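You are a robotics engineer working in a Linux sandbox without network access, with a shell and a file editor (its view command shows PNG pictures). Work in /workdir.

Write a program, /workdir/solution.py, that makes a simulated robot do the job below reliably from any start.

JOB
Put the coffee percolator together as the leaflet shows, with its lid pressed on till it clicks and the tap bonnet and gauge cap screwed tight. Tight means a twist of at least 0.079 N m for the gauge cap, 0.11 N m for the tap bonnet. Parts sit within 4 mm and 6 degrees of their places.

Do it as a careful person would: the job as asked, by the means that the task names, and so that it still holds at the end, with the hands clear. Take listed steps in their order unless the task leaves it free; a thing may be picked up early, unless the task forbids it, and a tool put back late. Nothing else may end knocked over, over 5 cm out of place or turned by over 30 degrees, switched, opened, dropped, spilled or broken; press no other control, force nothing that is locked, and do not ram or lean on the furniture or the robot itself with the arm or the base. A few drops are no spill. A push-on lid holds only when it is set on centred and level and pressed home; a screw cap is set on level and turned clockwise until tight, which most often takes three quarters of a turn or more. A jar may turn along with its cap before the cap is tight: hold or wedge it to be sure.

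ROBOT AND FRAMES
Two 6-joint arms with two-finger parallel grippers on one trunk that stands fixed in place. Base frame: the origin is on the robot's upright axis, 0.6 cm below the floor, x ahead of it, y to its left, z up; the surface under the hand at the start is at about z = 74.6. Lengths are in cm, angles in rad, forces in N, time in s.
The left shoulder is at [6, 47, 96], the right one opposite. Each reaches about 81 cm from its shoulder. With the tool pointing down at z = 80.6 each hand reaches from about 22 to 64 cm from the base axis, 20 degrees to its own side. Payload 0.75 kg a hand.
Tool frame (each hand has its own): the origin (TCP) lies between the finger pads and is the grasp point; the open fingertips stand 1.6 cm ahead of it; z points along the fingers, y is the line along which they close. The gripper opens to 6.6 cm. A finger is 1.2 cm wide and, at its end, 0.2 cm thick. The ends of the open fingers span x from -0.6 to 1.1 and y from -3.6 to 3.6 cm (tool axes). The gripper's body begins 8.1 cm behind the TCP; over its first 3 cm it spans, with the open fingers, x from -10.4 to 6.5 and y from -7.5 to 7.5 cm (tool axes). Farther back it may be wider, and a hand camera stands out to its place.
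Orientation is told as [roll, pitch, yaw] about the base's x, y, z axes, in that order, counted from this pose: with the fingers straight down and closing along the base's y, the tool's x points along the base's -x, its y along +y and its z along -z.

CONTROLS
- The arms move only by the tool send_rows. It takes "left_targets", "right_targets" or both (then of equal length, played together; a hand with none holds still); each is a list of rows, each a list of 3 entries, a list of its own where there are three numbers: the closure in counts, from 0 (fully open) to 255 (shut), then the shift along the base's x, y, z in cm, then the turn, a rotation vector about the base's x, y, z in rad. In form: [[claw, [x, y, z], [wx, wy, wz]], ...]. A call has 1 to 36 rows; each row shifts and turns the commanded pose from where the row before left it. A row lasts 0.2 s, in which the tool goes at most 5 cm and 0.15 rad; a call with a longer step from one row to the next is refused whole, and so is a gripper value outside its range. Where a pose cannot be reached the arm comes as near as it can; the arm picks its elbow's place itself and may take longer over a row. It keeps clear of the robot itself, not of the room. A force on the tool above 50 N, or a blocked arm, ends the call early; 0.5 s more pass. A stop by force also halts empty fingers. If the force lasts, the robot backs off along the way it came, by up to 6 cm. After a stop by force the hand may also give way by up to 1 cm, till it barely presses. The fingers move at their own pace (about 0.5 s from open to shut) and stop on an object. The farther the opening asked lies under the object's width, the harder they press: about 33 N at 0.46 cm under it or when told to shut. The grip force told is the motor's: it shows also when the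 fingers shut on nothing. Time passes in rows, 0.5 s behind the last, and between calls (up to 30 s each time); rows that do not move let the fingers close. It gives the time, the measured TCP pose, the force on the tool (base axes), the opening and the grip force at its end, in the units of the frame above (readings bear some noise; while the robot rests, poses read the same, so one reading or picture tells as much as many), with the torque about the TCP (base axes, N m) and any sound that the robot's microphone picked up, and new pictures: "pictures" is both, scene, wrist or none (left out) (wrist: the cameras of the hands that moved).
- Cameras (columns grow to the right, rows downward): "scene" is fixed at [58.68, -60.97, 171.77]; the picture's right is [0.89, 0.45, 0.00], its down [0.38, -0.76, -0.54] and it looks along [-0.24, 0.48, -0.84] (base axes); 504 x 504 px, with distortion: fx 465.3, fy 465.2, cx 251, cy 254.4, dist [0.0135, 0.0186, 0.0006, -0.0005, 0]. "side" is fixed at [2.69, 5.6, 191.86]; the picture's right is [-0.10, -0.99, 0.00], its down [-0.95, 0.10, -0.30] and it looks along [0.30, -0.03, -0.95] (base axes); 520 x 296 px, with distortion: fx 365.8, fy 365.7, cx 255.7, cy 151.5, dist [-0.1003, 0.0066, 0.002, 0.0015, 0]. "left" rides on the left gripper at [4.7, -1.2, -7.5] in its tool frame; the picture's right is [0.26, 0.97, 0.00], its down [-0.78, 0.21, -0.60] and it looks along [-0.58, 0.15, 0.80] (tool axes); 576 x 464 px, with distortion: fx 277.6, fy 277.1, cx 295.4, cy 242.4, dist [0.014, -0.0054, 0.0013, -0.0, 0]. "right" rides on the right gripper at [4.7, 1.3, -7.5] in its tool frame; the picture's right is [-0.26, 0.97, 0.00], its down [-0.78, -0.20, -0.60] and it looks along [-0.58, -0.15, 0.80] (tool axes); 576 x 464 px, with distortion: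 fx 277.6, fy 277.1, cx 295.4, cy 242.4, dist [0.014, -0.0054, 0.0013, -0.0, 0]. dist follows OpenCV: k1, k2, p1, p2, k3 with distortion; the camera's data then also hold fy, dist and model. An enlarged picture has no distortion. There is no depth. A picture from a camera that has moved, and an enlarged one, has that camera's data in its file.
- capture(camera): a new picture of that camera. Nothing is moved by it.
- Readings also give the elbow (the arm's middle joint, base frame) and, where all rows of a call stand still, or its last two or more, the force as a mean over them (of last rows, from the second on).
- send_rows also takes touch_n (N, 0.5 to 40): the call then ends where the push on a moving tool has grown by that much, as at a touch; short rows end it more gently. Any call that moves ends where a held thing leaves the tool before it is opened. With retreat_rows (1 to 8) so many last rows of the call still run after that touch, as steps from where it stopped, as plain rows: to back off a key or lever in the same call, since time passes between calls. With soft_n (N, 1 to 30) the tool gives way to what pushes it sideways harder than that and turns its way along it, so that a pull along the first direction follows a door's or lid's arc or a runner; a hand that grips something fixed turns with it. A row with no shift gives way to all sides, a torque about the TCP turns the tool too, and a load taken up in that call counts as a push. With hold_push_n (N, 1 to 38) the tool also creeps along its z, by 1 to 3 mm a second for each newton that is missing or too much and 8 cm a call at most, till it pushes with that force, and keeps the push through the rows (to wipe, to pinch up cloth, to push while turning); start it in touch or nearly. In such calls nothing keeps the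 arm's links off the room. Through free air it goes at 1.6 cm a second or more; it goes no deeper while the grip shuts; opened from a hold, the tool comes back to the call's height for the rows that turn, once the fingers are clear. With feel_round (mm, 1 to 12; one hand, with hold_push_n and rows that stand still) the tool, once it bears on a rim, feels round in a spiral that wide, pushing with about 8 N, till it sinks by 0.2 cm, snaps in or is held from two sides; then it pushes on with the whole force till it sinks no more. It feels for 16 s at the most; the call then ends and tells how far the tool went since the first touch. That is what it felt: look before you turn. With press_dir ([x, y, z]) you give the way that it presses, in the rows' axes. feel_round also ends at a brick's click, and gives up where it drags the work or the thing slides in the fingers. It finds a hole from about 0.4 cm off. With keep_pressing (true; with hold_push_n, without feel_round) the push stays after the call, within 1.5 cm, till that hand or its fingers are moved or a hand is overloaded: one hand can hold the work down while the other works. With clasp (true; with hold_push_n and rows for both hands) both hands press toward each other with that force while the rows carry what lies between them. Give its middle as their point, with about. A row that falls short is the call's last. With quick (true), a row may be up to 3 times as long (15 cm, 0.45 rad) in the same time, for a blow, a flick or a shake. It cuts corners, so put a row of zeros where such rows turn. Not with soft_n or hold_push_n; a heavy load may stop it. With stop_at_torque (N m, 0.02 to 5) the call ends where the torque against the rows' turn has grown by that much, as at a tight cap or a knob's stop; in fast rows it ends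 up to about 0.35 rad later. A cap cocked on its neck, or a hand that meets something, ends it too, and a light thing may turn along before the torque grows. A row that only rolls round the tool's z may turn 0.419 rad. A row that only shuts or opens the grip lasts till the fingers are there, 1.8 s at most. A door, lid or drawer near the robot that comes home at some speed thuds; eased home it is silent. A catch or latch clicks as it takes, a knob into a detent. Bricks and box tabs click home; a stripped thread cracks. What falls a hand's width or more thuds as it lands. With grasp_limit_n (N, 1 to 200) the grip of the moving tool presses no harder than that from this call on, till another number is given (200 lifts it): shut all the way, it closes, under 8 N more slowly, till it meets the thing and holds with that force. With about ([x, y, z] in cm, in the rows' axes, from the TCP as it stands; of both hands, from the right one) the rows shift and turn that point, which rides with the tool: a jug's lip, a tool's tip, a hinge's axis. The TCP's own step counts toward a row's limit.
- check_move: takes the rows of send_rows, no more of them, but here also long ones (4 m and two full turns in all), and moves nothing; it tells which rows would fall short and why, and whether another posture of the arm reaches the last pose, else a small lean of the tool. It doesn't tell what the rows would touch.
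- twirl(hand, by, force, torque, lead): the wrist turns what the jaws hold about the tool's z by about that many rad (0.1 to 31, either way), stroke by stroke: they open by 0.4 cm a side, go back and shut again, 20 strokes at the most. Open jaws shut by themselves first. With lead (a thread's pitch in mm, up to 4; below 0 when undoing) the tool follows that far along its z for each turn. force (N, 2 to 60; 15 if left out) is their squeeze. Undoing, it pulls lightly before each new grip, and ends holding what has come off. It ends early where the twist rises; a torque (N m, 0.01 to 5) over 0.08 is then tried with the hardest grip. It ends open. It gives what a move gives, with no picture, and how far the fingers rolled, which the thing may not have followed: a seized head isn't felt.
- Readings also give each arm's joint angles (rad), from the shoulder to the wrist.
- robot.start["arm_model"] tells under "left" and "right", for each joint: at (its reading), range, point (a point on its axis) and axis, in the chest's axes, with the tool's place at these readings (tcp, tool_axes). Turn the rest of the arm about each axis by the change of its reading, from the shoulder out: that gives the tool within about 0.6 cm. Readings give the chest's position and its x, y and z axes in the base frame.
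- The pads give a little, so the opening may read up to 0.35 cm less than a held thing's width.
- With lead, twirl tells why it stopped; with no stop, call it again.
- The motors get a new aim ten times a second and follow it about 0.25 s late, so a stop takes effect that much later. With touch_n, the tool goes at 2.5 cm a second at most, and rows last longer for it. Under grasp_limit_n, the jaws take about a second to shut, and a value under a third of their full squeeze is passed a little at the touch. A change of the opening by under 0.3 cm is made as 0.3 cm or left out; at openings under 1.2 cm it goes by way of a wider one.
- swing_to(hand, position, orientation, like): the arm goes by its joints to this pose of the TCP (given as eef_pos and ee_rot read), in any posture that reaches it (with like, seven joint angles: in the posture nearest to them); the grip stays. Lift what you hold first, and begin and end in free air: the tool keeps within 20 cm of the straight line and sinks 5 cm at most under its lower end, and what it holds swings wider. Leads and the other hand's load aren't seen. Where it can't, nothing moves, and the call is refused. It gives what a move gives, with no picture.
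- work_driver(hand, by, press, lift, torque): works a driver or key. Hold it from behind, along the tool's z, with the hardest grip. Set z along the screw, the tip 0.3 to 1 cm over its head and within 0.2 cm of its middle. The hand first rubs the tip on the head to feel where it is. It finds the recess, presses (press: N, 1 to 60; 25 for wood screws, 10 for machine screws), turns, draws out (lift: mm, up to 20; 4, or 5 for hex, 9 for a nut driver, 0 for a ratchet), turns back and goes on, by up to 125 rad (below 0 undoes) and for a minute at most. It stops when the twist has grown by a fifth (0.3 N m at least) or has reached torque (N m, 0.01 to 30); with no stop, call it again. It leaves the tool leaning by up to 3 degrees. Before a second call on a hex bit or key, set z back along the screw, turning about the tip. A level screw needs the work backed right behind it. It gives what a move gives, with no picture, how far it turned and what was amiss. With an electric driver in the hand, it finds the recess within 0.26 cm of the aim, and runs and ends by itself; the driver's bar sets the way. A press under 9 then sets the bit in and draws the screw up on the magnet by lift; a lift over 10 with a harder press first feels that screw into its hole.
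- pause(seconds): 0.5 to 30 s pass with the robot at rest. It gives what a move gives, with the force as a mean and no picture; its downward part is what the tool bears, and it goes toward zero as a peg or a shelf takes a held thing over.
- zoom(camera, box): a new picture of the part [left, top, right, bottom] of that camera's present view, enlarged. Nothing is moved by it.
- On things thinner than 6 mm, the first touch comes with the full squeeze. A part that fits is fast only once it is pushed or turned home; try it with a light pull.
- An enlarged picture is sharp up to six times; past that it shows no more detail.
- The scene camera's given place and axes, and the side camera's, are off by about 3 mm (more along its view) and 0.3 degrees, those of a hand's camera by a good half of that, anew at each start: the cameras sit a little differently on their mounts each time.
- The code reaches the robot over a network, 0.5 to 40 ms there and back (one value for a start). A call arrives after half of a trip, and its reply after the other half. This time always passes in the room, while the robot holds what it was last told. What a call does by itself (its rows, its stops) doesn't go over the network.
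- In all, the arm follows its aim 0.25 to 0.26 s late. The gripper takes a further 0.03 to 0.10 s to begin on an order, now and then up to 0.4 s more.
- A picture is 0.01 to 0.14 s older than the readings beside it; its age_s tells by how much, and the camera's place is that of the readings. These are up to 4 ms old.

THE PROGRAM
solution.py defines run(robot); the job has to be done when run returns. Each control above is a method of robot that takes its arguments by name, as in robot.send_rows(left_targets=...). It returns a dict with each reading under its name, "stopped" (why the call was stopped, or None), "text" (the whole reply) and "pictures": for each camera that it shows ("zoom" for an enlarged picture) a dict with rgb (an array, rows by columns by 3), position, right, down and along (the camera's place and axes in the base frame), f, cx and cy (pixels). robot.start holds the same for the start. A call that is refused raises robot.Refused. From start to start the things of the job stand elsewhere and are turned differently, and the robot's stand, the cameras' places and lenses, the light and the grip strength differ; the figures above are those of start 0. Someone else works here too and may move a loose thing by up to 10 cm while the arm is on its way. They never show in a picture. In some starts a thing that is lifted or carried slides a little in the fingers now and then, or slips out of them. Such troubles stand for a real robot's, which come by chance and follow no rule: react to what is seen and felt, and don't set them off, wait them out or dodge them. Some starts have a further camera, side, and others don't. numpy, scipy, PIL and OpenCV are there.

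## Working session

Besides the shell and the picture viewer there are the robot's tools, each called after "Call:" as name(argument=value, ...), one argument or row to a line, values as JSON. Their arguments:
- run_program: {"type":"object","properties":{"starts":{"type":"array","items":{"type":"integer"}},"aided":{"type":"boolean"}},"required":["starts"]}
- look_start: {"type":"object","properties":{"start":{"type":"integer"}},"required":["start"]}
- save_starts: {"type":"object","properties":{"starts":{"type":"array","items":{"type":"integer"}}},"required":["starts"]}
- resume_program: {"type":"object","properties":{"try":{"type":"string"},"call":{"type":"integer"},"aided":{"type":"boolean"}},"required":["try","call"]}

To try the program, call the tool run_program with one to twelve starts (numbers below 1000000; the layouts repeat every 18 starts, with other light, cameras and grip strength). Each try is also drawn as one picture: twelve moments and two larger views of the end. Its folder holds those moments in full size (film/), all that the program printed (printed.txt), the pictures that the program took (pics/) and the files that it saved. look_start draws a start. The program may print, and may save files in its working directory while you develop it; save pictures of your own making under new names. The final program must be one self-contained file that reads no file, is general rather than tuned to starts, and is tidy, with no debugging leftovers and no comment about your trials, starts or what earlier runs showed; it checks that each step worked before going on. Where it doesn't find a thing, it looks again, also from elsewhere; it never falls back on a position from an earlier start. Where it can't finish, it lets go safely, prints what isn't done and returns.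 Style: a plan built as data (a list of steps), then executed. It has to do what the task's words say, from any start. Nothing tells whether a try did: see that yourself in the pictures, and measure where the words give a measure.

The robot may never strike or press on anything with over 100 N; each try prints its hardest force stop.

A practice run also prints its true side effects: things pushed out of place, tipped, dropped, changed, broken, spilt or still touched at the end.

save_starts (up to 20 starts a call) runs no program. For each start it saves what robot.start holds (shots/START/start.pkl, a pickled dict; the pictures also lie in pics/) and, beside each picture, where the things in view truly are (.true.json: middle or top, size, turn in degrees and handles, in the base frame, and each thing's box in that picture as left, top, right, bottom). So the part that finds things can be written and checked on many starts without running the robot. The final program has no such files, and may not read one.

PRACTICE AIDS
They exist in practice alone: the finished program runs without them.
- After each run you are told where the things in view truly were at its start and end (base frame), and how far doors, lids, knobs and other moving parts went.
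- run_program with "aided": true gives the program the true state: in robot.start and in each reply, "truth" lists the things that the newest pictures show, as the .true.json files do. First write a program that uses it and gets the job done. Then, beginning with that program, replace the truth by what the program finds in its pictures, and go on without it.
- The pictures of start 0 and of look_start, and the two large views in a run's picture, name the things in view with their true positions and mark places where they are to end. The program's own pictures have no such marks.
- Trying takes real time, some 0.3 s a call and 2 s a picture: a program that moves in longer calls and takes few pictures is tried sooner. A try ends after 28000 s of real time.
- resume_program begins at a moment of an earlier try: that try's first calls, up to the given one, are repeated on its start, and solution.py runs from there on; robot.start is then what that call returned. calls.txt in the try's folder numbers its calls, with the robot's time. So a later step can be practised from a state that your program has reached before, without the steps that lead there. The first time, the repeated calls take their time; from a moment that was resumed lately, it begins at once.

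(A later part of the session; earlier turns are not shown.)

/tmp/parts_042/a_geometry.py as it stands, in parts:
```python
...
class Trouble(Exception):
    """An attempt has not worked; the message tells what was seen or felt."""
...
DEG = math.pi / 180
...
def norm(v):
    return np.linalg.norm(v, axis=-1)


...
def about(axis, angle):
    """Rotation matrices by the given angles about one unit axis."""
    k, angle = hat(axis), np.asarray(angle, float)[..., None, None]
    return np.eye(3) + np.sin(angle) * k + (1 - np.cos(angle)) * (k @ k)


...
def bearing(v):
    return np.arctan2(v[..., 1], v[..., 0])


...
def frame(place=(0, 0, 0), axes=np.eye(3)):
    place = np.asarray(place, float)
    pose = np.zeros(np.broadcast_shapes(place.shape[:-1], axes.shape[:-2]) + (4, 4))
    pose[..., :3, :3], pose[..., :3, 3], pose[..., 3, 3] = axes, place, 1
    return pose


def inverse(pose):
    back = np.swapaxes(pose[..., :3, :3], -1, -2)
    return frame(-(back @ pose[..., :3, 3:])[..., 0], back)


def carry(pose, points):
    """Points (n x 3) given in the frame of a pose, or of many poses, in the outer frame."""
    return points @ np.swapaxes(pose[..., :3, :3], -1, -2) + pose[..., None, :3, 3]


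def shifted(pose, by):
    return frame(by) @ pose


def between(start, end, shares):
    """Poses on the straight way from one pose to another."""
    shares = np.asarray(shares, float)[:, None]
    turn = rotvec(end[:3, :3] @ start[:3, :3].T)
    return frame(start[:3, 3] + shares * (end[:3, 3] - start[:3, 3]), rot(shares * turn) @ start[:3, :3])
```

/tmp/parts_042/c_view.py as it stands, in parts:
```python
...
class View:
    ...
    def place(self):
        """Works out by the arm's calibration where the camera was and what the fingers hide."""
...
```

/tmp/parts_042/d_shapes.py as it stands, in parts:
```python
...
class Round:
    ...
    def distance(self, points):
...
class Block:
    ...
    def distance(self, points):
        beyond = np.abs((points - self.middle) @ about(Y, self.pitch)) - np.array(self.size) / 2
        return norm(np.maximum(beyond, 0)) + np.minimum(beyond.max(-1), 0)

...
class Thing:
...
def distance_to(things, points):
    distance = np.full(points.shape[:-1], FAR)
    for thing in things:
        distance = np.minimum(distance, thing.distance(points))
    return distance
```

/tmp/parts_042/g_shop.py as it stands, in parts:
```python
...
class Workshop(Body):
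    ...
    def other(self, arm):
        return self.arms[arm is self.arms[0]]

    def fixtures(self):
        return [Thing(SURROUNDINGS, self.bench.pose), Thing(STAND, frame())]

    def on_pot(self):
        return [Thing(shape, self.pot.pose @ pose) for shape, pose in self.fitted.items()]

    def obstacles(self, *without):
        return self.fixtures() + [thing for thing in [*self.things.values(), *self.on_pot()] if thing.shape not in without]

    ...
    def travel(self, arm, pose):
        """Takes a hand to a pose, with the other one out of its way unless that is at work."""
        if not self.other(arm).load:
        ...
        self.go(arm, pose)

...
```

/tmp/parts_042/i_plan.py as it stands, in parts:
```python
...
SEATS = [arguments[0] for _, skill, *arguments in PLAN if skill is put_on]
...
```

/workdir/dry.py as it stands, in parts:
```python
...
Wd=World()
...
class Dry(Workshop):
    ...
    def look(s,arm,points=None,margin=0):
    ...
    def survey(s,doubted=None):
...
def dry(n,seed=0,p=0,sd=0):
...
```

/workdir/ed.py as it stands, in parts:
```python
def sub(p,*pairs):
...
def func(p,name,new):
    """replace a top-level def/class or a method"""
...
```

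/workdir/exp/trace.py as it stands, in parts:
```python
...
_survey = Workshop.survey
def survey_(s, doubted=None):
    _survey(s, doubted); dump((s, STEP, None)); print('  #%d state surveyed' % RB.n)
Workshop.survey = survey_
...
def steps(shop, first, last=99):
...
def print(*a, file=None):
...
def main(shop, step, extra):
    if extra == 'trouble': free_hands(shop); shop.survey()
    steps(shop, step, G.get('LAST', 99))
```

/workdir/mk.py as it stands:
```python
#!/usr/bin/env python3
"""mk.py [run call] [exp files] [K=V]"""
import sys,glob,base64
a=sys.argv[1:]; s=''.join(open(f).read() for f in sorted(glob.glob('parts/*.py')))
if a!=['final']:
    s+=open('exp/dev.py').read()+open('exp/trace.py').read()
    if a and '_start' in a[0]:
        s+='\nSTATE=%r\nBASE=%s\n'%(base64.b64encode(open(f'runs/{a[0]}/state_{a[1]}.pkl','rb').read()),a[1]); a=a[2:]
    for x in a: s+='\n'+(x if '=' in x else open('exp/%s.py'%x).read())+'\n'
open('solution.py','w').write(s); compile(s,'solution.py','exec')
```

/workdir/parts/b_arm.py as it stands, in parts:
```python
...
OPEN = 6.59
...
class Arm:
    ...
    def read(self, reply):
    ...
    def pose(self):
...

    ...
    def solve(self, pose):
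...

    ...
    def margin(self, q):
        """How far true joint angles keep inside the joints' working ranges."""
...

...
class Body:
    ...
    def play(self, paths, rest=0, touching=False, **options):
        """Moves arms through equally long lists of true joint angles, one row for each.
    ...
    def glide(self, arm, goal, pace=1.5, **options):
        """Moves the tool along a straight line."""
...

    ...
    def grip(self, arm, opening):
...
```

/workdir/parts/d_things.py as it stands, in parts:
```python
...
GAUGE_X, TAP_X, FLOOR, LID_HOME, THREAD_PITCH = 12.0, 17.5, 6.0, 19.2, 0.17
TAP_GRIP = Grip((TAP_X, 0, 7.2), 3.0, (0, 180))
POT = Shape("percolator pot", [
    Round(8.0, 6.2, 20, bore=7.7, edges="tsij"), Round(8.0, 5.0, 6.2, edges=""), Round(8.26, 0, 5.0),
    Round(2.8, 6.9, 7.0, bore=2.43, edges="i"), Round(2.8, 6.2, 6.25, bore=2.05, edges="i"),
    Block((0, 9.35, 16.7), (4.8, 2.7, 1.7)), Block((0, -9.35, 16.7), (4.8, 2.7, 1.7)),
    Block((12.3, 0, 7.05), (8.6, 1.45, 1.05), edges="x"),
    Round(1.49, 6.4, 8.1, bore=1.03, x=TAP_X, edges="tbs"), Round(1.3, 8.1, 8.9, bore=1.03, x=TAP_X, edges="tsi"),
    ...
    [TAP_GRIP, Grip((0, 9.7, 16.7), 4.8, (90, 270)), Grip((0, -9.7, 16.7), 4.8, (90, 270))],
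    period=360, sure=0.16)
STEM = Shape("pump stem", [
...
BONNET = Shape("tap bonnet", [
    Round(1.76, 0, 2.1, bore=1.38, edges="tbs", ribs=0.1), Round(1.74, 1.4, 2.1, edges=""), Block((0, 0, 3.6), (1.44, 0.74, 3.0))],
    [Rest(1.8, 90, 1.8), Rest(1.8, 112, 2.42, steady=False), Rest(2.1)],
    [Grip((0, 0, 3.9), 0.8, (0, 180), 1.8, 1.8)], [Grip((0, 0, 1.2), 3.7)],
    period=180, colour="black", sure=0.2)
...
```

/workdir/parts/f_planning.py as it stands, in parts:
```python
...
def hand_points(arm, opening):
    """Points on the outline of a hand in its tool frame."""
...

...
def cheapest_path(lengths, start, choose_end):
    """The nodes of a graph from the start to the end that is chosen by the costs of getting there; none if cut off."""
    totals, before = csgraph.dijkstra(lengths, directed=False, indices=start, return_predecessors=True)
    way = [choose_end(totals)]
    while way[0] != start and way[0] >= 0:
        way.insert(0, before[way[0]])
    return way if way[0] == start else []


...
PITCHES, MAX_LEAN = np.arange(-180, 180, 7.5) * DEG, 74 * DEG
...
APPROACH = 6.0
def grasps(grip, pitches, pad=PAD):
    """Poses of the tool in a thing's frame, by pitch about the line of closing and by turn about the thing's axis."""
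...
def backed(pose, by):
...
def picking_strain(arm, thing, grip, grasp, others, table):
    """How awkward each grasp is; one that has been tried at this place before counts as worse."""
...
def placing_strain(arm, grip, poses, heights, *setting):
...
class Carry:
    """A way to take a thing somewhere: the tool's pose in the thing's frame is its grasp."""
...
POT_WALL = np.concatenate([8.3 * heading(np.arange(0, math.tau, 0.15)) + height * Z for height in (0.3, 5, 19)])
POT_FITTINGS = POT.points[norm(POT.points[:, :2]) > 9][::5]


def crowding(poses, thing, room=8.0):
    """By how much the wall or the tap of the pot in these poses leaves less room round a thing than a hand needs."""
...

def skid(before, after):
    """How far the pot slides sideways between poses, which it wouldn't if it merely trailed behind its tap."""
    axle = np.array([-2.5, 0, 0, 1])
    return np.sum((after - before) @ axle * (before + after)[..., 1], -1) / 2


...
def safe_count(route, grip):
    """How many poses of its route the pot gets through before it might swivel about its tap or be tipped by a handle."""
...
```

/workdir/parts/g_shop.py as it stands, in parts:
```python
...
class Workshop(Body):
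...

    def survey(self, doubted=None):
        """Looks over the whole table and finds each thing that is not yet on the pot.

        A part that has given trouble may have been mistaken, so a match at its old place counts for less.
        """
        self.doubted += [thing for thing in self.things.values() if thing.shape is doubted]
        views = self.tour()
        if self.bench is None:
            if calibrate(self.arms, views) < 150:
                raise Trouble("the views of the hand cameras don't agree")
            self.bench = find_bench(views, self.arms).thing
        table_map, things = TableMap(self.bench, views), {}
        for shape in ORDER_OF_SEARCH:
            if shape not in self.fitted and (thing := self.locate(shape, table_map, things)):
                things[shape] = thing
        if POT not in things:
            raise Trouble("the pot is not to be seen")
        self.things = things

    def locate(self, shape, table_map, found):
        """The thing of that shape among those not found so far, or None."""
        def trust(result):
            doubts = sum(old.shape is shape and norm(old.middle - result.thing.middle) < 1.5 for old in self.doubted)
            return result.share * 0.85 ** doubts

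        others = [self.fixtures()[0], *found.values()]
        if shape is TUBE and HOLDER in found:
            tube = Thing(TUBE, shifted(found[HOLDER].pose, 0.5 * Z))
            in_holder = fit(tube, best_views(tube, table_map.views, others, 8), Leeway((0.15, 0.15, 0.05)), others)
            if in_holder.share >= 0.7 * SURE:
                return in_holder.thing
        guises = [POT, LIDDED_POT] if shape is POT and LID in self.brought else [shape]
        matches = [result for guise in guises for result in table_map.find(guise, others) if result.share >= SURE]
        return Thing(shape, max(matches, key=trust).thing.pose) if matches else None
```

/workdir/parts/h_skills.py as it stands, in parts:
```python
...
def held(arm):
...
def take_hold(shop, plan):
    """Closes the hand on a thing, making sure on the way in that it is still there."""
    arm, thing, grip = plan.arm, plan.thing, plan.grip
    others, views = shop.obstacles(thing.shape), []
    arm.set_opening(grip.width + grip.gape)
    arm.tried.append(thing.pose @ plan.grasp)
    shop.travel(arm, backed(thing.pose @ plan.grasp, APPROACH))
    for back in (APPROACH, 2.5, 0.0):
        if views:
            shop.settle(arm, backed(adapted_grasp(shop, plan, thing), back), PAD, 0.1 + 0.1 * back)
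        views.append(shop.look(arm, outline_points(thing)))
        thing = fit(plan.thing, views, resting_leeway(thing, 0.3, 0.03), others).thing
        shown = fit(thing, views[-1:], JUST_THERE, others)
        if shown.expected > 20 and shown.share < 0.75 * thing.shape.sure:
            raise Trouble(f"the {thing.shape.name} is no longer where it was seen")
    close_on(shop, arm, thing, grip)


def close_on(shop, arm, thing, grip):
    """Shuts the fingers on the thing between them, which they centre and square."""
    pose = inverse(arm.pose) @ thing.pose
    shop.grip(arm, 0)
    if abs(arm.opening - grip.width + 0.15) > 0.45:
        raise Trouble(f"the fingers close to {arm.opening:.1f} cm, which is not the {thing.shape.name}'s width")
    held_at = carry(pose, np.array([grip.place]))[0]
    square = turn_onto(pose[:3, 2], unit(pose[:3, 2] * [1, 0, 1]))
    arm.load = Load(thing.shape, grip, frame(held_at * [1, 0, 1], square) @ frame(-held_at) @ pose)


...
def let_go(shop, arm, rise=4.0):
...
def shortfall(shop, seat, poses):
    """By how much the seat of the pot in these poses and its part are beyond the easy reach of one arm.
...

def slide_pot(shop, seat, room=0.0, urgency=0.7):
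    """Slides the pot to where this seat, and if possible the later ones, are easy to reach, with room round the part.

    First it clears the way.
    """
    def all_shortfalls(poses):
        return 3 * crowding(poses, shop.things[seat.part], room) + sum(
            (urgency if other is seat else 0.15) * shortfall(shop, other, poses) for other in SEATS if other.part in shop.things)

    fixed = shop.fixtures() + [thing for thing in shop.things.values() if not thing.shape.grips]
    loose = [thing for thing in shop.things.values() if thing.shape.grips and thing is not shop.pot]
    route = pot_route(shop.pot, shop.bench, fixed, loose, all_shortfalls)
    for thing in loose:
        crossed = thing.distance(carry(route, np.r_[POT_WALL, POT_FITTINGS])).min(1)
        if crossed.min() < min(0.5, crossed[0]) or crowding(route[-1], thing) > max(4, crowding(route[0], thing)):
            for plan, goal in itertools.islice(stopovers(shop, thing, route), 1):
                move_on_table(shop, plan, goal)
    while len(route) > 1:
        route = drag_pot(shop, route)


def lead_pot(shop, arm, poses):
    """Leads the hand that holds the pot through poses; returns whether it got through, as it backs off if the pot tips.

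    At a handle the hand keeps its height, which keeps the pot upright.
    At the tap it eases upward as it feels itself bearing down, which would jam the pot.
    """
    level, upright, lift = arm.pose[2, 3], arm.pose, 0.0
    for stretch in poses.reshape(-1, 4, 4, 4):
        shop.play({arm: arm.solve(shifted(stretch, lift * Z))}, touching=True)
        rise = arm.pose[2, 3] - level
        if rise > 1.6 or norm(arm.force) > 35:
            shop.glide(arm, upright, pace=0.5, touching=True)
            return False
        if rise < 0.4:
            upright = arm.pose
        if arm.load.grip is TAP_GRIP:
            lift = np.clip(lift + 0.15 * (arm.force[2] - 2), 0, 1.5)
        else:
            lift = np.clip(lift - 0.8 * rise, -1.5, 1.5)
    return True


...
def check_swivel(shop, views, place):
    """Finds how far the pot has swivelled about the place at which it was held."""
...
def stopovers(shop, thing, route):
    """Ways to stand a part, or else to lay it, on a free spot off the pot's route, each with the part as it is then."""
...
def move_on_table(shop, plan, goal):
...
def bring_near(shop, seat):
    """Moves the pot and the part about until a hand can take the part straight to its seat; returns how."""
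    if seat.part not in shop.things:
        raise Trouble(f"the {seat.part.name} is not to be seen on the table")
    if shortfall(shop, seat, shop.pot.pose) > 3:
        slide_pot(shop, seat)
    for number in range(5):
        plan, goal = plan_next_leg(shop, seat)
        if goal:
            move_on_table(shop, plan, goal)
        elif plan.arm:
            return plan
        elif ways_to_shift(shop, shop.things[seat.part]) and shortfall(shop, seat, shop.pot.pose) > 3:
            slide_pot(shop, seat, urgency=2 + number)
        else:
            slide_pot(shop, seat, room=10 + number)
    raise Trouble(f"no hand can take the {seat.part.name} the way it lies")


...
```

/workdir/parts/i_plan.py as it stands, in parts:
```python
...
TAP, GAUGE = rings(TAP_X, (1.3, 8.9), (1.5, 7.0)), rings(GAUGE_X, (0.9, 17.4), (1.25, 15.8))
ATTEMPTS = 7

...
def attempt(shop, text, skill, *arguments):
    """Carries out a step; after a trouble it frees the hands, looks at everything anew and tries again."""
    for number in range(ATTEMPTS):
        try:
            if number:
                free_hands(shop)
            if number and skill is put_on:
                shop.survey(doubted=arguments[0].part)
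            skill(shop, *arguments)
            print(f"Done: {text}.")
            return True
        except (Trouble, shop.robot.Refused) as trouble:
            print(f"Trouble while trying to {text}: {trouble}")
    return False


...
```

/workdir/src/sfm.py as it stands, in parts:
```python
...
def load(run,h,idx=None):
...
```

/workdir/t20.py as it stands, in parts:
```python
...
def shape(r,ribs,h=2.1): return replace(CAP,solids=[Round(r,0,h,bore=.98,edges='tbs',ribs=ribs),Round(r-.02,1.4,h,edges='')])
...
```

```bash
cd /workdir && cp -r parts /tmp/parts_045 && python3 - <<'E'
import re,glob,numpy as np
A=[];B=[]
for f in glob.glob('runs/0[34]*/out.txt'):
    if int(f[5:8])<36: continue
    L=open(f).read().split('\n'); last=None; d={}
    for l in L:
        m=re.search(r'#(\d+) glide drag_pot',l)
        if m: last=int(m[1])
        m=re.search(r'#(\d+) fit check_pot .* share ([\d.]+) n (\d+)',l)
        if m: k=(int(m[1]),last==int(m[1])-1); d[k]=max(d.get(k,(0,0)),(float(m[2]),int(m[3])))
    for (n,dr),s in d.items(): (A if dr else B).append((*s,f[5:17],n))
for X in A,B: print(len(X),np.percentile([x[0] for x in X],[5,25,50]),sorted(X)[:10])
E
cat dry.py d; sed -n 1,106p parts/a_geometry.py | grep -n "^def \|^import\|^from\|^class"
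```

```text
213 [0.286 0.34  0.36 ] [(0.07, 593, '040_start184', 640), (0.1, 656, '040_start184', 436), (0.11, 1019, '045_start204', 431), (0.16, 1043, '045_start204', 286), (0.17, 938, '045_start204', 163), (0.26, 724, '042_start184', 294), (0.27, 513, '039_start45/', 30), (0.27, 521, '039_start48/', 283), (0.27, 676, '040_start183', 112), (0.27, 687, '040_start184', 287)]
1094 [0.27 0.36 0.41] [(0.08, 443, '042_start220', 779), (0.11, 812, '038_start23/', 676), (0.2, 773, '038_start34/', 553), (0.22, 520, '040_start183', 507), (0.22, 535, '039_start45/', 483), (0.22, 539, '042_start208', 618), (0.23, 511, '040_start180', 509), (0.23, 513, '045_start226', 599), (0.23, 518, '041_start182', 517), (0.23, 520, '039_start51/', 523)]
"""dry.py first last [seed] [p_drop] : the program on ideal kinematics"""
from off import *
import json,traceback,builtins
def layout(n):
    T={}
    for f in glob.glob(f'shots/{n}/pics/*.true.json'):
        d=json.load(open(f))
        for t in (d['things'] if isinstance(d,dict) else d): T.setdefault(t['name']+('' if t['name']!='leaflet' else 'LR'[t['centre'][1]<0]),t)
    return T

import off
G=off.__dict__
class Refused(Exception): pass
class World: pass
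Wd=World()
class Robot:
    Refused=Refused
    def __init__(s,n): s.start=pickle.load(open(f'shots/{n}/start.pkl','rb'))
def true_of(shape):
    if shape is LIDDED_POT: shape=POT
    if shape in Wd.on: return Thing(shape,true_of(POT).pose@Wd.on[shape])
    if Wd.held and Wd.held[1] is shape: return Thing(shape,Wd.held[0].pose@Wd.held[2])
    return Wd.things[shape]
def scatter(shop,shape,at,sd,keep=False):
    for k in range(999):
        rests=[r for r in shape.rests if r.steady and not (shape is STEM and not r.tilt)]
        spot=np.r_[at[:2]+Wd.rng.normal(size=2)*(sd+k*.02),shop.table]
        t=resting(shape,rests[Wd.rng.integers(len(rests))],spot,Wd.rng.uniform(0,7)); t.pose=t.pose@frame(axes=about(Z,Wd.rng.uniform(0,7)))
        if keep: t=Thing(shape,shifted(Wd.things[shape].pose,(spot-at)*[1,1,0]))
        oth=shop.fixtures()+[o for s,o in Wd.things.items() if s is not shape]
        loc=carry(inverse(shop.bench.pose),spot[None])[0]
        if loc[0]>2 and abs(loc[1])<58 and (loc[0]<27 or abs(loc[1])<16) and distance_to(oth,outline_points(t)).min()>.05 and min(norm((o.place-spot)[:2])-min(o.shape.radius,8) for o in oth[2:])>0 and min(t.distance(outline_points(o)).min() for o in oth[2:])>0.05: break
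    Wd.things[shape]=t
class Dry(Workshop):
    def send(s,changes,rest,**o):
        Wd.calls+=1; Wd.time+=.5+.2*(rest+len(next(iter(changes.values())))); who=[f.name for f in traceback.extract_stack()]
        for arm,ch in changes.items():
            qs=arm.motors+np.array(ch)
            if s.bench is not None:
                hs=Wd.held[1] if Wd.held and Wd.held[0] is arm else None
                if hs and OPEN*(1-arm.claw/255)>arm.opening+.3:
                    t=true_of(hs); Wd.held=None; seat=SEAT.get(hs)
                    if seat and norm((t.place-carry(true_of(POT).pose,seat.x*X[None])[0])[:2])<.6 and t.place[2]>s.table+4: Wd.on[hs]=frame((seat.x,0,seat.home))
                    else: t.pose[2,3]+=s.table-outline_points(t)[:,2].min(); Wd.things[hs]=t
                    hs=None
                if not hs:
                    arm.opening=OPEN*(1-arm.claw/255)
                    if arm.claw==255:
                        pad=carry(arm.pose,PAD[None])[0]
                        d,sh,g=min(((norm(carry(true_of(sh).pose,np.array([p]))[0]-pad),sh,g) for sh in ORDER_OF_SEARCH for g in sh.grips+sh.spare_grips for p in [g.place,sh.height*Z-g.place][:1+sh.reversible]),key=lambda x:x[0])
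                        if d<1: Wd.held=(arm,sh,inverse(arm.pose)@true_of(sh).pose); Wd.things.pop(sh,0); Wd.on.pop(sh,0); arm.opening=g.width-.15; hs=sh
                if hs not in (None,POT) and 'go' in who and len(qs)>4 and Wd.rng.random()<Wd.p and Wd.drops<3:
                    k=Wd.rng.integers(len(qs)); qs=qs[:k+1]; drop=True
                else: drop=False
                qq=np.concatenate([np.linspace(a,b,4)[1:] for a,b in zip(np.r_[arm.motors[None],qs],qs)])
                for t in s.fixtures()+[true_of(sh) for sh in ORDER_OF_SEARCH if sh is not hs and not (hs is POT and sh in Wd.on)]:
                    c=clearance(arm,qq,s.riding_points(arm) if 'go' in who else hand_points(arm,arm.opening),[t]).min()
                    if c<(.3 if 'tour' in who else -.16): Wd.hits.setdefault((t.shape.name,arm.side,'/'.join(w for w in who[4:-1] if w not in ('play','swing','glide','put_on','travel','urge'))),round(c,2))
                if hs is POT and 'lead_pot' in who:
                    P=true_of(POT).pose; g=Wd.held[2]
                    for q in qs:
                        Q=arm.forward(q)@g
                        if arm.load.grip is TAP_GRIP: g=g@frame(TAP_X*X,about(Z,.8*skid(P,Q)/20))@frame(-TAP_X*X)
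                        P=arm.forward(q)@g
                        for t in s.fixtures()+list(Wd.things.values()):
                            c=t.distance(carry(P,np.r_[POT_WALL,POT_FITTINGS])).min()
                            if c<0: Wd.hits['pot',t.shape.name]=min(round(c,2),Wd.hits.get(('pot',t.shape.name),0))
                        c=carry(inverse(s.bench.pose),P[None,:3,3])[0,0]-8.3
                        if c<0: Wd.hits['pot','edge']=min(round(c,2),Wd.hits.get(('pot','edge'),0))
                    Wd.held=(arm,POT,g)
                arm.motors=arm.command=qs[-1]; arm.slack=np.zeros(6); arm.twist=1; arm.squeeze=30*bool(hs)
                if drop:
                    at=true_of(hs).middle; Wd.held=None; scatter(s,hs,at,4); arm.opening=0; Wd.drops+=1; raise Trouble('DROP %s'%true_of(hs).middle[:2].round())
        if 'press_home' in who: s.has_clicked=True
        stopped=None
        if 'takes_thread' in who:
            for arm in changes: arm.twist=0; arm.force=np.array([0,0,5.*(held(arm).place[2]-s.table<SEAT[arm.load.shape].depth-.1)])
        if 'stop_at_torque' in o: Wd.rolls+=1; stopped=Wd.rolls%7==0
        return dict(stopped=stopped,text='')
    def go(s,arm,pose):
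        try: super().go(arm,pose)
        except Trouble as e:
            if 'DROP' not in str(e) and not Wd.nw:
                Wd.nw=1; pts=s.riding_points(arm)
                for q in (arm.joints,arm.solve(pose)): builtins.print('     NOWAY',[f.name for f in traceback.extract_stack()][-4:-1],arm.forward(q)[:3,3],q,min((round(float(clearance(arm,q,pts,[t])),2),t.shape.name) for t in s.obstacles()),arm.load and arm.load.shape.name)
                pickle.dump((arm.side,arm.joints,arm.solve(pose),pts,[(t.shape.name,t.pose) for t in s.obstacles()],s.table),open('v/noway_%d.pkl'%Wd.n,'wb'))
            raise
    def look(s,arm,points=None,margin=0):
        Wd.calls+=1; Wd.pics+=1; c=arm.pose@arm.mount
        return View(arm,dict(rgb=np.zeros((464,576,3),np.uint8),position=c[:3,3],right=c[:3,0],down=c[:3,1],along=c[:3,2],**arm.lens))
    def survey(s,doubted=None):
        s.bench=Wd.bench
        class V(dict):
            def __missing__(s,k): return s
        sw=s.swing; s.swing=lambda *a,**k:(sw(*a,**k),V())[1]; G['View'],v=(lambda *a:0),View
        try: s.tour()
        finally: G['View']=v; del s.swing
        s.things={sh:Thing(sh,t.pose.copy()) for sh,t in Wd.things.items() if sh not in s.fitted}
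def dry_fit(thing,views,leeway,others=()):
    t=true_of(thing.shape); n=sum(x.weights.sum() for x in sightings(thing,views,others,thing.place,np.zeros((1,6))))
    if thing.shape is POT and norm(t.middle-thing.middle)<3: return Fit(t,2*POT.sure*n/max(n,25*len(views)),n)
    if norm(t.middle-thing.middle)>1.2: return Fit(thing)
    return Fit(Thing(thing.shape,shifted(thing.pose,(t.middle-thing.middle)*[1,1,leeway.shifts[2]>.05])),2*thing.shape.sure*n/max(n,25*len(views)),n)
G['fit']=dry_fit; G['has_its_colour']=lambda *a:True; G['best_spin']=lambda t,*a:t; G['DEAD_BAND']=np.zeros(6)
_pu=pick_up
def pu(shop,plan): Wd.costs.append('%s%s%.0f'%(plan.thing.shape.name.split()[-1][:4],plan.arm.side[0].upper(),plan.cost)); _pu(shop,plan)
G['pick_up']=pu
_pd=plan_drag
def pd(arms,route,*a):
    p,c=_pd(arms,route,*a)
    if p.arm: Wd.drags.append('%s%s%d/%d/%d@%d'%('T' if p.grip is TAP_GRIP else 'H',p.arm.side[0],c,safe_count(route,p.grip),len(route),len(Wd.on)))
    return p,c
G['plan_drag']=pd
SEAT={p[2].part:p[2] for p in PLAN if len(p)>2}
def dry(n,seed=0,p=0,sd=0):
    T=layout(n); W=true_things(T); z=W[POT].place[2]
    if HOLDER not in W: W[HOLDER]=Thing(HOLDER,frame([*W[TUBE].place[:2],z]))
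    k=[k for k in T if 'leaf' in k]
    if k: sg=1 if k[0][-1]=='L' else -1; B=frame([*T[k[0]]['centre'][:2],z],about(Z,(T[k[0]]['yaw']+90*sg)*DEG))@frame((-37,-37*sg,0))
    else: B=frame(W[POT].place-31*X)
    Wd.__dict__.update(things=W,on={},held=None,bench=Thing(BENCH,B),calls=0,costs=[],drags=[],nw=0,n=n,pics=0,time=0,hits={},rolls=0,p=p,drops=0,rng=np.random.default_rng(seed*100+n))
    W[BONNET].pose=W[BONNET].pose@frame(axes=about(Z,Wd.rng.uniform(0,7)))
    shop=Dry(Robot(n)); t0=time.time(); out=[]
    if sd:
        shop.bench=Wd.bench
        for sh in SEAT:
            if sh is not TUBE and Wd.rng.random()<.3: scatter(shop,sh,W[sh].middle,sd,True)
        shop.bench=None
    G['print']=lambda m:out.append(m); G['Workshop']=lambda r:shop
    PLAN[0]=(PLAN[0][0],Dry.survey)
    run(None)
    print(n,seed,'FAIL' if out[-1].startswith('Not') else 'ok','cpu %.0f'%(time.time()-t0),'pot',true_of(POT).place[:2].round(),round(bearing(true_of(POT).pose[:3,0])/DEG),'tap in %.0f'%carry(inverse(B)@true_of(POT).pose,TAP_X*X[None])[0,0],'drops',Wd.drops,'picks',len(Wd.costs),*[c for c in Wd.costs if c[-2].isdigit() or c[-1] in '789'],*Wd.drags,flush=True)
    for m in dict.fromkeys(out):
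        if m.startswith('Trouble') and ('DROP' not in m or out[-1].startswith('Not')): print('    ',m[24:])
    for k,v in Wd.hits.items(): print('     HIT',*k,v)
    if out[-1].startswith('Not'):
        pickle.dump((Wd.bench.pose,{s.name:t.pose for s,t in Wd.things.items()},{s.name:p for s,p in Wd.on.items()}),open(f'v/fail_{n}_{seed}.pkl','wb'))
    return shop
BY={s.name:s for s in ORDER_OF_SEARCH}
def failed(n,seed=0):
    B,T,O=pickle.load(open(f'v/fail_{n}_{seed}.pkl','rb')); s=Dry(Robot(n)); s.bench=Thing(BENCH,B); s.things={BY[k]:Thing(BY[k],p) for k,p in T.items()}; s.fitted={BY[k]:p for k,p in O.items()}; return s
def top(shop,k=4.5):
    im=np.full((int(62*k),int(130*k),3),255,np.uint8)
    for t in [shop.bench]+shop.obstacles():
        c=(255,0,0) if t.shape in (SEAL,SPRING,CAP,BONNET,TUBE,STEM) else (0,0,0) if t.shape in ORDER_OF_SEARCH else (150,150,220)
        for p in outline_points(t): cv2.circle(im,(int((65-p[1])*k),int((75-p[0])*k)),1,c,-1)
    return im
if __name__=='__main__':
    a=[eval(x) for x in sys.argv[1:]]
    for n in range(a[0],a[1]+1): dry(n,*a[2:])
#!/bin/bash
export OMP_NUM_THREADS=1 OPENBLAS_NUM_THREADS=1; (python3 dry.py 0 8 $@ > v/d0.txt 2>&1 & python3 dry.py 9 17 $@ > v/d1.txt 2>&1; wait); cat v/d0.txt v/d1.txt | tr -s ' ' | cut -c1-170
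5:import functools
6:import itertools
7:import math
8:import re
9:from dataclasses import dataclass, field, replace
11:import cv2
12:import numpy as np
13:from scipy import ndimage
14:from scipy.sparse import coo_matrix, csgraph
15:from scipy.spatial import cKDTree
16:from scipy.spatial.transform import Rotation
19:class Trouble(Exception):
30:def norm(v):
34:def unit(v):
39:def rot(vector):
43:def rotvec(matrix):
47:def about(axis, angle):
53:def hat(v):
59:def turn_onto(a, b):
65:def angle_between(a, b):
69:def heading(angle):
73:def bearing(v):
77:def wrap(angle):
81:def frame(place=(0, 0, 0), axes=np.eye(3)):
88:def inverse(pose):
93:def carry(pose, points):
98:def shifted(pose, by):
102:def between(start, end, shares):
```

```bash
cd /workdir && python3 - <<'E'
from ed import *
sub('parts/d_things.py','period=360, sure=0.16)','period=360, sure=0.18)')
sub('parts/a_geometry.py','from scipy import ndimage\nfrom scipy.sparse import coo_matrix, csgraph\n','from scipy import ndimage, sparse\nfrom scipy.sparse import csgraph\n')
sub('parts/f_planning.py','csgraph.dijkstra(lengths, directed=False, indices','csgraph.dijkstra(lengths, indices')
s=open('parts/f_planning.py').read()
s=s[:s.index('def skid(')]+'''def pot_grasps(grip):
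    """Poses of the tool in the pot's frame for a grip, and the room that each leaves between the hand and the pot."""
    options = grasps(grip, PITCHES[np.abs(PITCHES) < 46 * DEG]).reshape(-1, 4, 4)
    return options, lambda arm: None


def effort(grip, yaws, steps):
    """What these steps of the pot cost as it is led by a grip: it trails behind that easily, but resists skids and pushes."""
    axle, push = (2.5, 2) if grip is TAP_GRIP else (8.0, 10)
    shifts = (steps[:, 0] + 1j * steps[:, 1]) * np.exp(-1j * (yaws + bearing(np.array(grip.place))))
    return norm(steps * [1, 1, 8]) + 4 * (shifts.imag - axle * steps[:, 2]) ** 2 + push * np.maximum(-shifts.real, 0)


def pot_route(arms, pot, grips, bench, fixed, loose, shortfall):
    """Poses through which the pot slides to where the shortfall is least, and for each step the grip to lead it by.

    It crosses loose things only if it must, ends with its tap over the table, and stays put if there is little to gain.
    """
    def poses_at(values):
        return frame(pot.place + values * [1, 1, 0], about(Z, values[..., 2]) @ pot.pose[:3, :3])

    def room(things):
        fittings = np.array([distance_to(things, carry(slab, POT_FITTINGS)).min(-1) for slab in poses])
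        return np.minimum(distance_to(things, carry(poses[:, :, :1], POT_WALL)).min(-1), 0.7 * fittings).ravel()

    def layer(grip):
        margins = [arm.margin(arm.solve(poses @ grasp)) for arm in arms for grasp in pot_grasps(arm, grip, 1.3)[::2]]
        tolls = toll + 10 * (np.max(margins, axis=0).ravel() < 0.1) + 0.3 * (grip is not TAP_GRIP)
        costs = effort(grip, bearing(pot.pose[:3, 0]) + states[pairs, 2].mean(0), states[pairs[1]] - states[pairs[0]])
        return sparse.coo_matrix((costs * tolls[pairs].mean(0), pairs), (len(states),) * 2)

    grid = np.meshgrid(np.arange(-17, 4) * 1.5, np.arange(-15, 16) * 1.5, np.arange(-22, 23) * 10 * DEG, indexing="ij")
    poses, states = poses_at(np.stack(grid, -1)), np.stack(grid, -1).reshape(-1, 3)
    pairs, start = cKDTree(states / [1.5, 1.5, 10 * DEG]).query_pairs(1.8, output_type="ndarray").T, norm(states).argmin()
    pairs = np.c_[pairs, pairs[::-1]]

    from_edge = carry(inverse(bench.pose), poses[..., :3, 3].reshape(-1, 3))[:, 0] - 8.3
    firm, soft = np.minimum(room(fixed), from_edge), room(loose)
    toll = 1 + np.maximum(2.5 - np.minimum(firm, soft), 0) ** 2 + 15 * (soft < 0.9)
    toll[firm < min(0.9, firm[start] - 0.1)] = 1e6
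    overhang = np.maximum(5 - carry(inverse(bench.pose) @ poses, TAP_X * X[None])[..., 0, 0], 0)
    at_end = 3 * toll + (20 * shortfall(poses) + 4 * overhang + 2 * sum(crowding(poses, thing) ** 2 for thing in loose)).ravel()
    at_end[start] -= 2 * REGRASP

    regrasps = sparse.kron(REGRASP * (1 - np.eye(len(grips))), sparse.identity(len(states)))
    graph = sparse.block_diag([layer(grip) for grip in grips], "csr") + regrasps
    way = cheapest_path(graph, start, lambda totals: np.argmin(totals + np.tile(at_end, len(grips))))
    layers, cells = np.divmod(way, len(states))
    is_step = np.diff(cells, prepend=-1) != 0
    route = states[cells[is_step]]
    route[1:-1] = (route[:-2] + 2 * route[1:-1] + route[2:]) / 4
    return poses_at(route), [grips[index] for index in layers[is_step][1:]]


def plan_drag(arms, route, grip, riders, others, table):
    """The grasp at that grip which takes the pot farthest along the route, and the number of poses it gets through."""
    best, reached, pot = Carry(np.inf), 0, Thing(POT, route[0])
    for arm in arms:
        options, points = pot_grasps(arm, grip, 0), hand_points(arm, OPEN)
        room = distance_to([pot, *riders], carry(pot.pose @ options, points[points[:, 2] < -3])).min(-1)
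        cost = picking_strain(arm, pot, grip, options, riders + others, table) + 12 * np.maximum(1.8 - room, 0)
        for grasp, first in zip(options[np.isfinite(cost)], cost[np.isfinite(cost)]):
            along = placing_strain(arm, grip, route @ grasp, (0, 3), others, table)
            wraps_round = np.r_[False, np.abs(np.diff(arm.solve(route @ grasp)[:, 5])) > math.pi]
            count = np.cumprod((along < 3) & ~wraps_round).sum()
            if count > 1 and (total := first + 3 * grasp[2, 2] + along[:count].max() - count - 4 * (count == len(route))) < best.cost:
                best, reached = Carry(total, arm, pot, grip, grasp), count
    return best, reached
'''
open('parts/f_planning.py','w').write(s)
func('parts/f_planning.py','pot_grasps','''
def pot_grasps(arm, grip, room):
    """Poses of the tool in the pot's frame for a grip that leave so much room between the hand and the pot."""
    options, points = grasps(grip, PITCHES[np.abs(PITCHES) < 46 * DEG]).reshape(-1, 4, 4), hand_points(arm, OPEN)
    return options[POT.distance(carry(options, points[points[:, 2] < -3])).min(-1) > room]
''')
sub('parts/f_planning.py','''> 9][::5]
''','''> 9][::5]
REGRASP = 15.0  # taking hold of the pot counts as much as sliding it so far
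''')
func('parts/h_skills.py','slide_pot','''
def slide_pot(shop, seat, room=0.0, urgency=0.7):
    """Slides the pot to where this seat, and if possible the later ones, are easy to reach, with room round the part.

    The route is planned anew for each grasp, without the grips that no hand can take there.
    """
    def all_shortfalls(poses):
        return 3 * crowding(poses, shop.things[seat.part], room) + sum(
            (urgency if other is seat else 0.15) * shortfall(shop, other, poses) for other in SEATS if other.part in shop.things)

    grips = free_grips = [grip for grip in POT.grips if grip is not TAP_GRIP or BONNET not in shop.fitted]
    fixed = shop.fixtures() + [thing for thing in shop.things.values() if not thing.shape.grips]
    for _ in range(6):
        loose = [thing for thing in shop.things.values() if thing.shape.grips and thing is not shop.pot]
        route, leads = pot_route(shop.arms, shop.pot, grips, shop.bench, fixed, loose, all_shortfalls)
        if not leads:
            return
        clear_route(shop, route, loose)
        leg = route[:1 + np.cumprod([grip is leads[0] for grip in leads]).sum()]
        plan, count = plan_drag(shop.arms, leg, leads[0], shop.on_pot(), shop.obstacles(POT, *shop.fitted), shop.table)
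        if plan.arm:
            drag_pot(shop, plan, leg[:count])
        grips = free_grips if plan.arm else [grip for grip in grips if grip is not leads[0]]
        if not grips or count == len(route) and norm(shop.pot.place - route[-1, :3, 3]) < 3:
            return


def clear_route(shop, route, loose):
    for thing in loose:
        crossed = thing.distance(carry(route, np.r_[POT_WALL, POT_FITTINGS])).min(1)
        if crossed.min() < min(0.5, crossed[0]) or crowding(route[-1], thing) > max(4, crowding(route[0], thing)):
            for plan, goal in itertools.islice(stopovers(shop, thing, route), 1):
                move_on_table(shop, plan, goal)
''')
func('parts/h_skills.py','lead_pot','''
def lead_pot(shop, arm, poses):
    """Leads the hand that holds the pot through poses, and backs off if the pot jams or tips.

    Bearing down would jam the pot. So at the tap the hand eases upward as it feels that,
    and a handle, which is high enough to tip it, is kept a little lifted.
    """
    at_tap = arm.load.grip is TAP_GRIP
    level, easy, lift, most = arm.pose[2, 3], arm.pose, *((0.0, 35) if at_tap else (1.2, 20))
    for stretch in poses.reshape(-1, 4, 4, 4):
        shop.play({arm: arm.solve(shifted(stretch, lift * Z))}, touching=True)
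        rise = arm.pose[2, 3] - level
        if abs(rise) > 1.6 or norm(arm.force) > most:
            return shop.glide(arm, easy, pace=0.5, touching=True)
        if norm(arm.force) < most / 2:
            easy = shifted(arm.pose, -rise * Z)
        lift = np.clip(lift + 0.15 * (arm.force[2] - 2), 0, 1.5) if at_tap else np.clip(lift + 0.8 * (0.5 - rise), 0, 3)
''')
func('parts/h_skills.py','drag_pot','''
def drag_pot(shop, plan, route):
    """Takes the pot through these poses with one grasp, and looks where it has ended."""
    arm = plan.arm
    take_hold(shop, plan)
    poses = np.concatenate([between(a, b, (0.25, 0.5, 0.75, 1)) for a, b in zip([route[0], *route], route)])
    poses[:, 2, 3] = (arm.pose @ inverse(plan.grasp) @ frame(plan.grip.place))[2, 3] - plan.grip.place[2]
    lead_pot(shop, arm, poses @ plan.grasp)
    reached = held(arm).pose
    shop.things[POT] = Thing(POT, frame([*reached[:2, 3], shop.pot.place[2]], about(Z, bearing(reached[:3, 0]))))
    let_go(shop, arm)
    shop.glide(arm, backed(arm.pose, 2), rest=3)
    check_swivel(shop, [shop.look(arm)], plan.grip.place)
''')
# doubts
sub('parts/h_skills.py','''    arm.tried.append(thing.pose @ plan.grasp)
    shop.travel(arm, backed(thing.pose @ plan.grasp, APPROACH))
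''','''    arm.tried.append(thing.pose @ plan.grasp)
    shop.travel(arm, backed(thing.pose @ plan.grasp, APPROACH))
''','''0.75 * thing.shape.sure:
            raise Trouble(f"the {thing.shape.name} is no longer''','''0.75 * thing.shape.sure:
            shop.doubted.append(thing)
            raise Trouble(f"the {thing.shape.name} is no longer''','''0.45:
        raise Trouble(f"the fingers close''','''0.45:
        shop.doubted.append(thing)
        raise Trouble(f"the fingers close''','''    raise Trouble(f"no hand can take the {seat.part.name} the way''','''    shop.doubted.append(shop.things[seat.part])
    raise Trouble(f"no hand can take the {seat.part.name} the way''')
sub('parts/g_shop.py','def survey(self, doubted=None):','def survey(self):','''is not yet on the pot.

        A part that has given trouble may have been mistaken, so a match at its old place counts for less.
        """
        self.doubted += [thing for thing in self.things.values() if thing.shape is doubted]
''','''is not yet on the pot."""
''','''among those not found so far, or None."""
''','''among those not found so far, or None.

        A match counts for less at a place where the thing couldn't be taken before, since it may be mistaken.
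        """
''')
sub('parts/i_plan.py','shop.survey(doubted=arguments[0].part)','shop.survey()','ATTEMPTS = 7','ATTEMPTS = 9')
sub('exp/trace.py','def survey_(s, doubted=None):\n    _survey(s, doubted)','def survey_(s):\n    _survey(s)')
sub('/workdir/../workdir/dry.py'[9:] if 0 else './dry.py',"'%s%s%d/%d/%d@%d'%('T' if p.grip is TAP_GRIP else 'H',p.arm.side[0],c,safe_count(route,p.grip),len(route),len(Wd.on)))","'%s%s%d/%d@%d'%('T' if p.grip is TAP_GRIP else 'H',p.arm.side[0],c,len(route),len(Wd.on)))\n    else: Wd.drags.append('no'+'HT'[a[0] is TAP_GRIP])",
"class Dry(Workshop):","def skid(before,after): return np.sum((after-before)@np.array([-2.5,0,0,1])*(before+after)[...,1],-1)/2\nclass Dry(Workshop):")
E
grep -n coo_matrix parts/*; time ./d
```

```text
parts/f_planning.py:256:        return sparse.coo_matrix((costs * tolls[pairs].mean(0), pairs), (len(states),) * 2)
Still running in the background as job /tmp/bash_jobs.1000/23e9a8a89bac (pid 4186).
```

```bash
cat /tmp/bash_jobs.1000/23e9a8a89bac/std*
```

```text
real	10m25.595s
user	19m17.964s
sys	0m9.880s
parts/f_planning.py:256:        return sparse.coo_matrix((costs * tolls[pairs].mean(0), pairs), (len(states),) * 2)
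0 0 ok cpu 48 pot [41. -1.] -126 tap in 5 drops 0 picks 10 bonnR12 Tl12/16@0 Tr6/6@0
1 0 ok cpu 57 pot [42. -0.] -128 tap in 4 drops 0 picks 11 Tl13/17@0 Tr6/6@0
2 0 ok cpu 147 pot [32. -6.] -74 tap in 17 drops 0 picks 12 Hr9/9@0 Tr2/2@6
3 0 ok cpu 40 pot [41. -2.] -121 tap in 6 drops 0 picks 10 bonnR14 Tr20/20@0
4 0 ok cpu 60 pot [52. -4.] -115 tap in 10 drops 0 picks 10 Hl2/3@0 Hr8/11@0 noT Hl4/4@0 Tr5/10@4 Tr2/6@4 noT Tr8/8@5
5 0 ok cpu 55 pot [40. 1.] -120 tap in 4 drops 0 picks 10 Tl3/8@0 Tr9/9@0 Tr2/2@1 Tr2/2@1 Hl5/5@1
 HIT pump stem right fetch/bring_near/slide_pot/drag_pot/lead_pot -0.22
6 0 ok cpu 53 pot [43. -1.] -77 tap in 13 drops 0 picks 10 bonnR7 Tr24/24@0 Tr3/3@0 Hr4/4@0 Tr4/4@1
7 0 ok cpu 109 pot [40. -2.] -179 tap in 2 drops 0 picks 11 Tr8/8@1 Tr3/3@3 Tr2/2@3 Tl2/2@3 Hl5/5@3
8 0 ok cpu 56 pot [41. -1.] -114 tap in 5 drops 0 picks 11 Tr4/4@0 Tr5/19@0 Tl10/14@0 Tr7/7@0
9 0 ok cpu 51 pot [43. 1.] -150 tap in 4 drops 0 picks 10 Tr10/10@0
10 0 ok cpu 93 pot [46. -7.] -120 tap in 9 drops 0 picks 11 Tr4/15@0 Tl8/11@0 Tr7/7@0 Tr7/7@3 Tr2/2@3 Tr2/2@3 Tr2/2@3 Hl4/4@3 Tr12/12@4
11 0 ok cpu 47 pot [43. 0.] -172 tap in -3 drops 0 picks 10 bonnR7 Tl3/3@0 Hl7/7@0 Tr9/9@4
12 0 ok cpu 56 pot [47. 4.] -134 tap in 0 drops 0 picks 11 Tl9/11@0 Tr4/4@0
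 HIT pump stem left fetch/bring_near/slide_pot/drag_pot/lead_pot -0.43
13 0 ok cpu 48 pot [43. -0.] -79 tap in 14 drops 0 picks 10 bonnR7 Tr25/25@0 Tr6/6@1 Tr7/7@2
 HIT pot coffee basket -0.08
14 0 ok cpu 59 pot [42. 1.] -137 tap in 5 drops 0 picks 11 Tr13/13@0
 HIT surroundings right engage/line_up/glance_at_seat/sight_seat/look_round/go/go -0.69
15 0 ok cpu 63 pot [42. 1.] -133 tap in -2 drops 0 picks 10 bonnR8 Tl3/14@0 Tl2/11@0 noT Hl7/7@0 Tr5/5@4
16 0 ok cpu 63 pot [43. 1.] -112 tap in 12 drops 0 picks 11 spriL7 Hl7/7@0 Tr2/2@6
17 0 ok cpu 71 pot [41. 2.] -169 tap in -3 drops 0 picks 11 sealL8 Tr10/10@4
```

```bash
cd /workdir && python3 - <<'E'
from ed import *
sub('parts/f_planning.py','''sparse.kron(REGRASP * (1 - np.eye(len(grips))), sparse.identity(len(states)))''','''sparse.kron(1 - np.eye(len(grips)), sparse.diags(np.where(states.any(1), REGRASP, 2)))''',
'''            along = placing_strain(arm, grip, route @ grasp, (0, 3), others, table)
''','''            along = placing_strain(arm, grip, stretches(route)[:, 1::2] @ grasp, (0, 3), others, table).max(1)
''','''def plan_drag(''','''def stretches(route):
    """Four poses for the way to each pose of a route; the first four stand still."""
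    return np.array([between(a, b, (0.25, 0.5, 0.75, 1)) for a, b in zip([route[0], *route], route)])


def plan_drag(''')
sub('parts/h_skills.py','''    poses = np.concatenate([between(a, b, (0.25, 0.5, 0.75, 1)) for a, b in zip([route[0], *route], route)])
    poses[:, 2, 3] =''','''    poses = stretches(route)
    poses[..., 2, 3] =''','poses.reshape(-1, 4, 4, 4):','poses:','holds the pot through poses,','holds the pot through stretches of poses,')
E
./mk.py neg LAST=4; OMP_NUM_THREADS=1 timeout 500 python3 dry.py 5 5
```

```text
5 0 ok cpu 35 pot [41. -1.] -126 tap in 4 drops 0 picks 10 Hl9/9@0 Tr5/5@4
```

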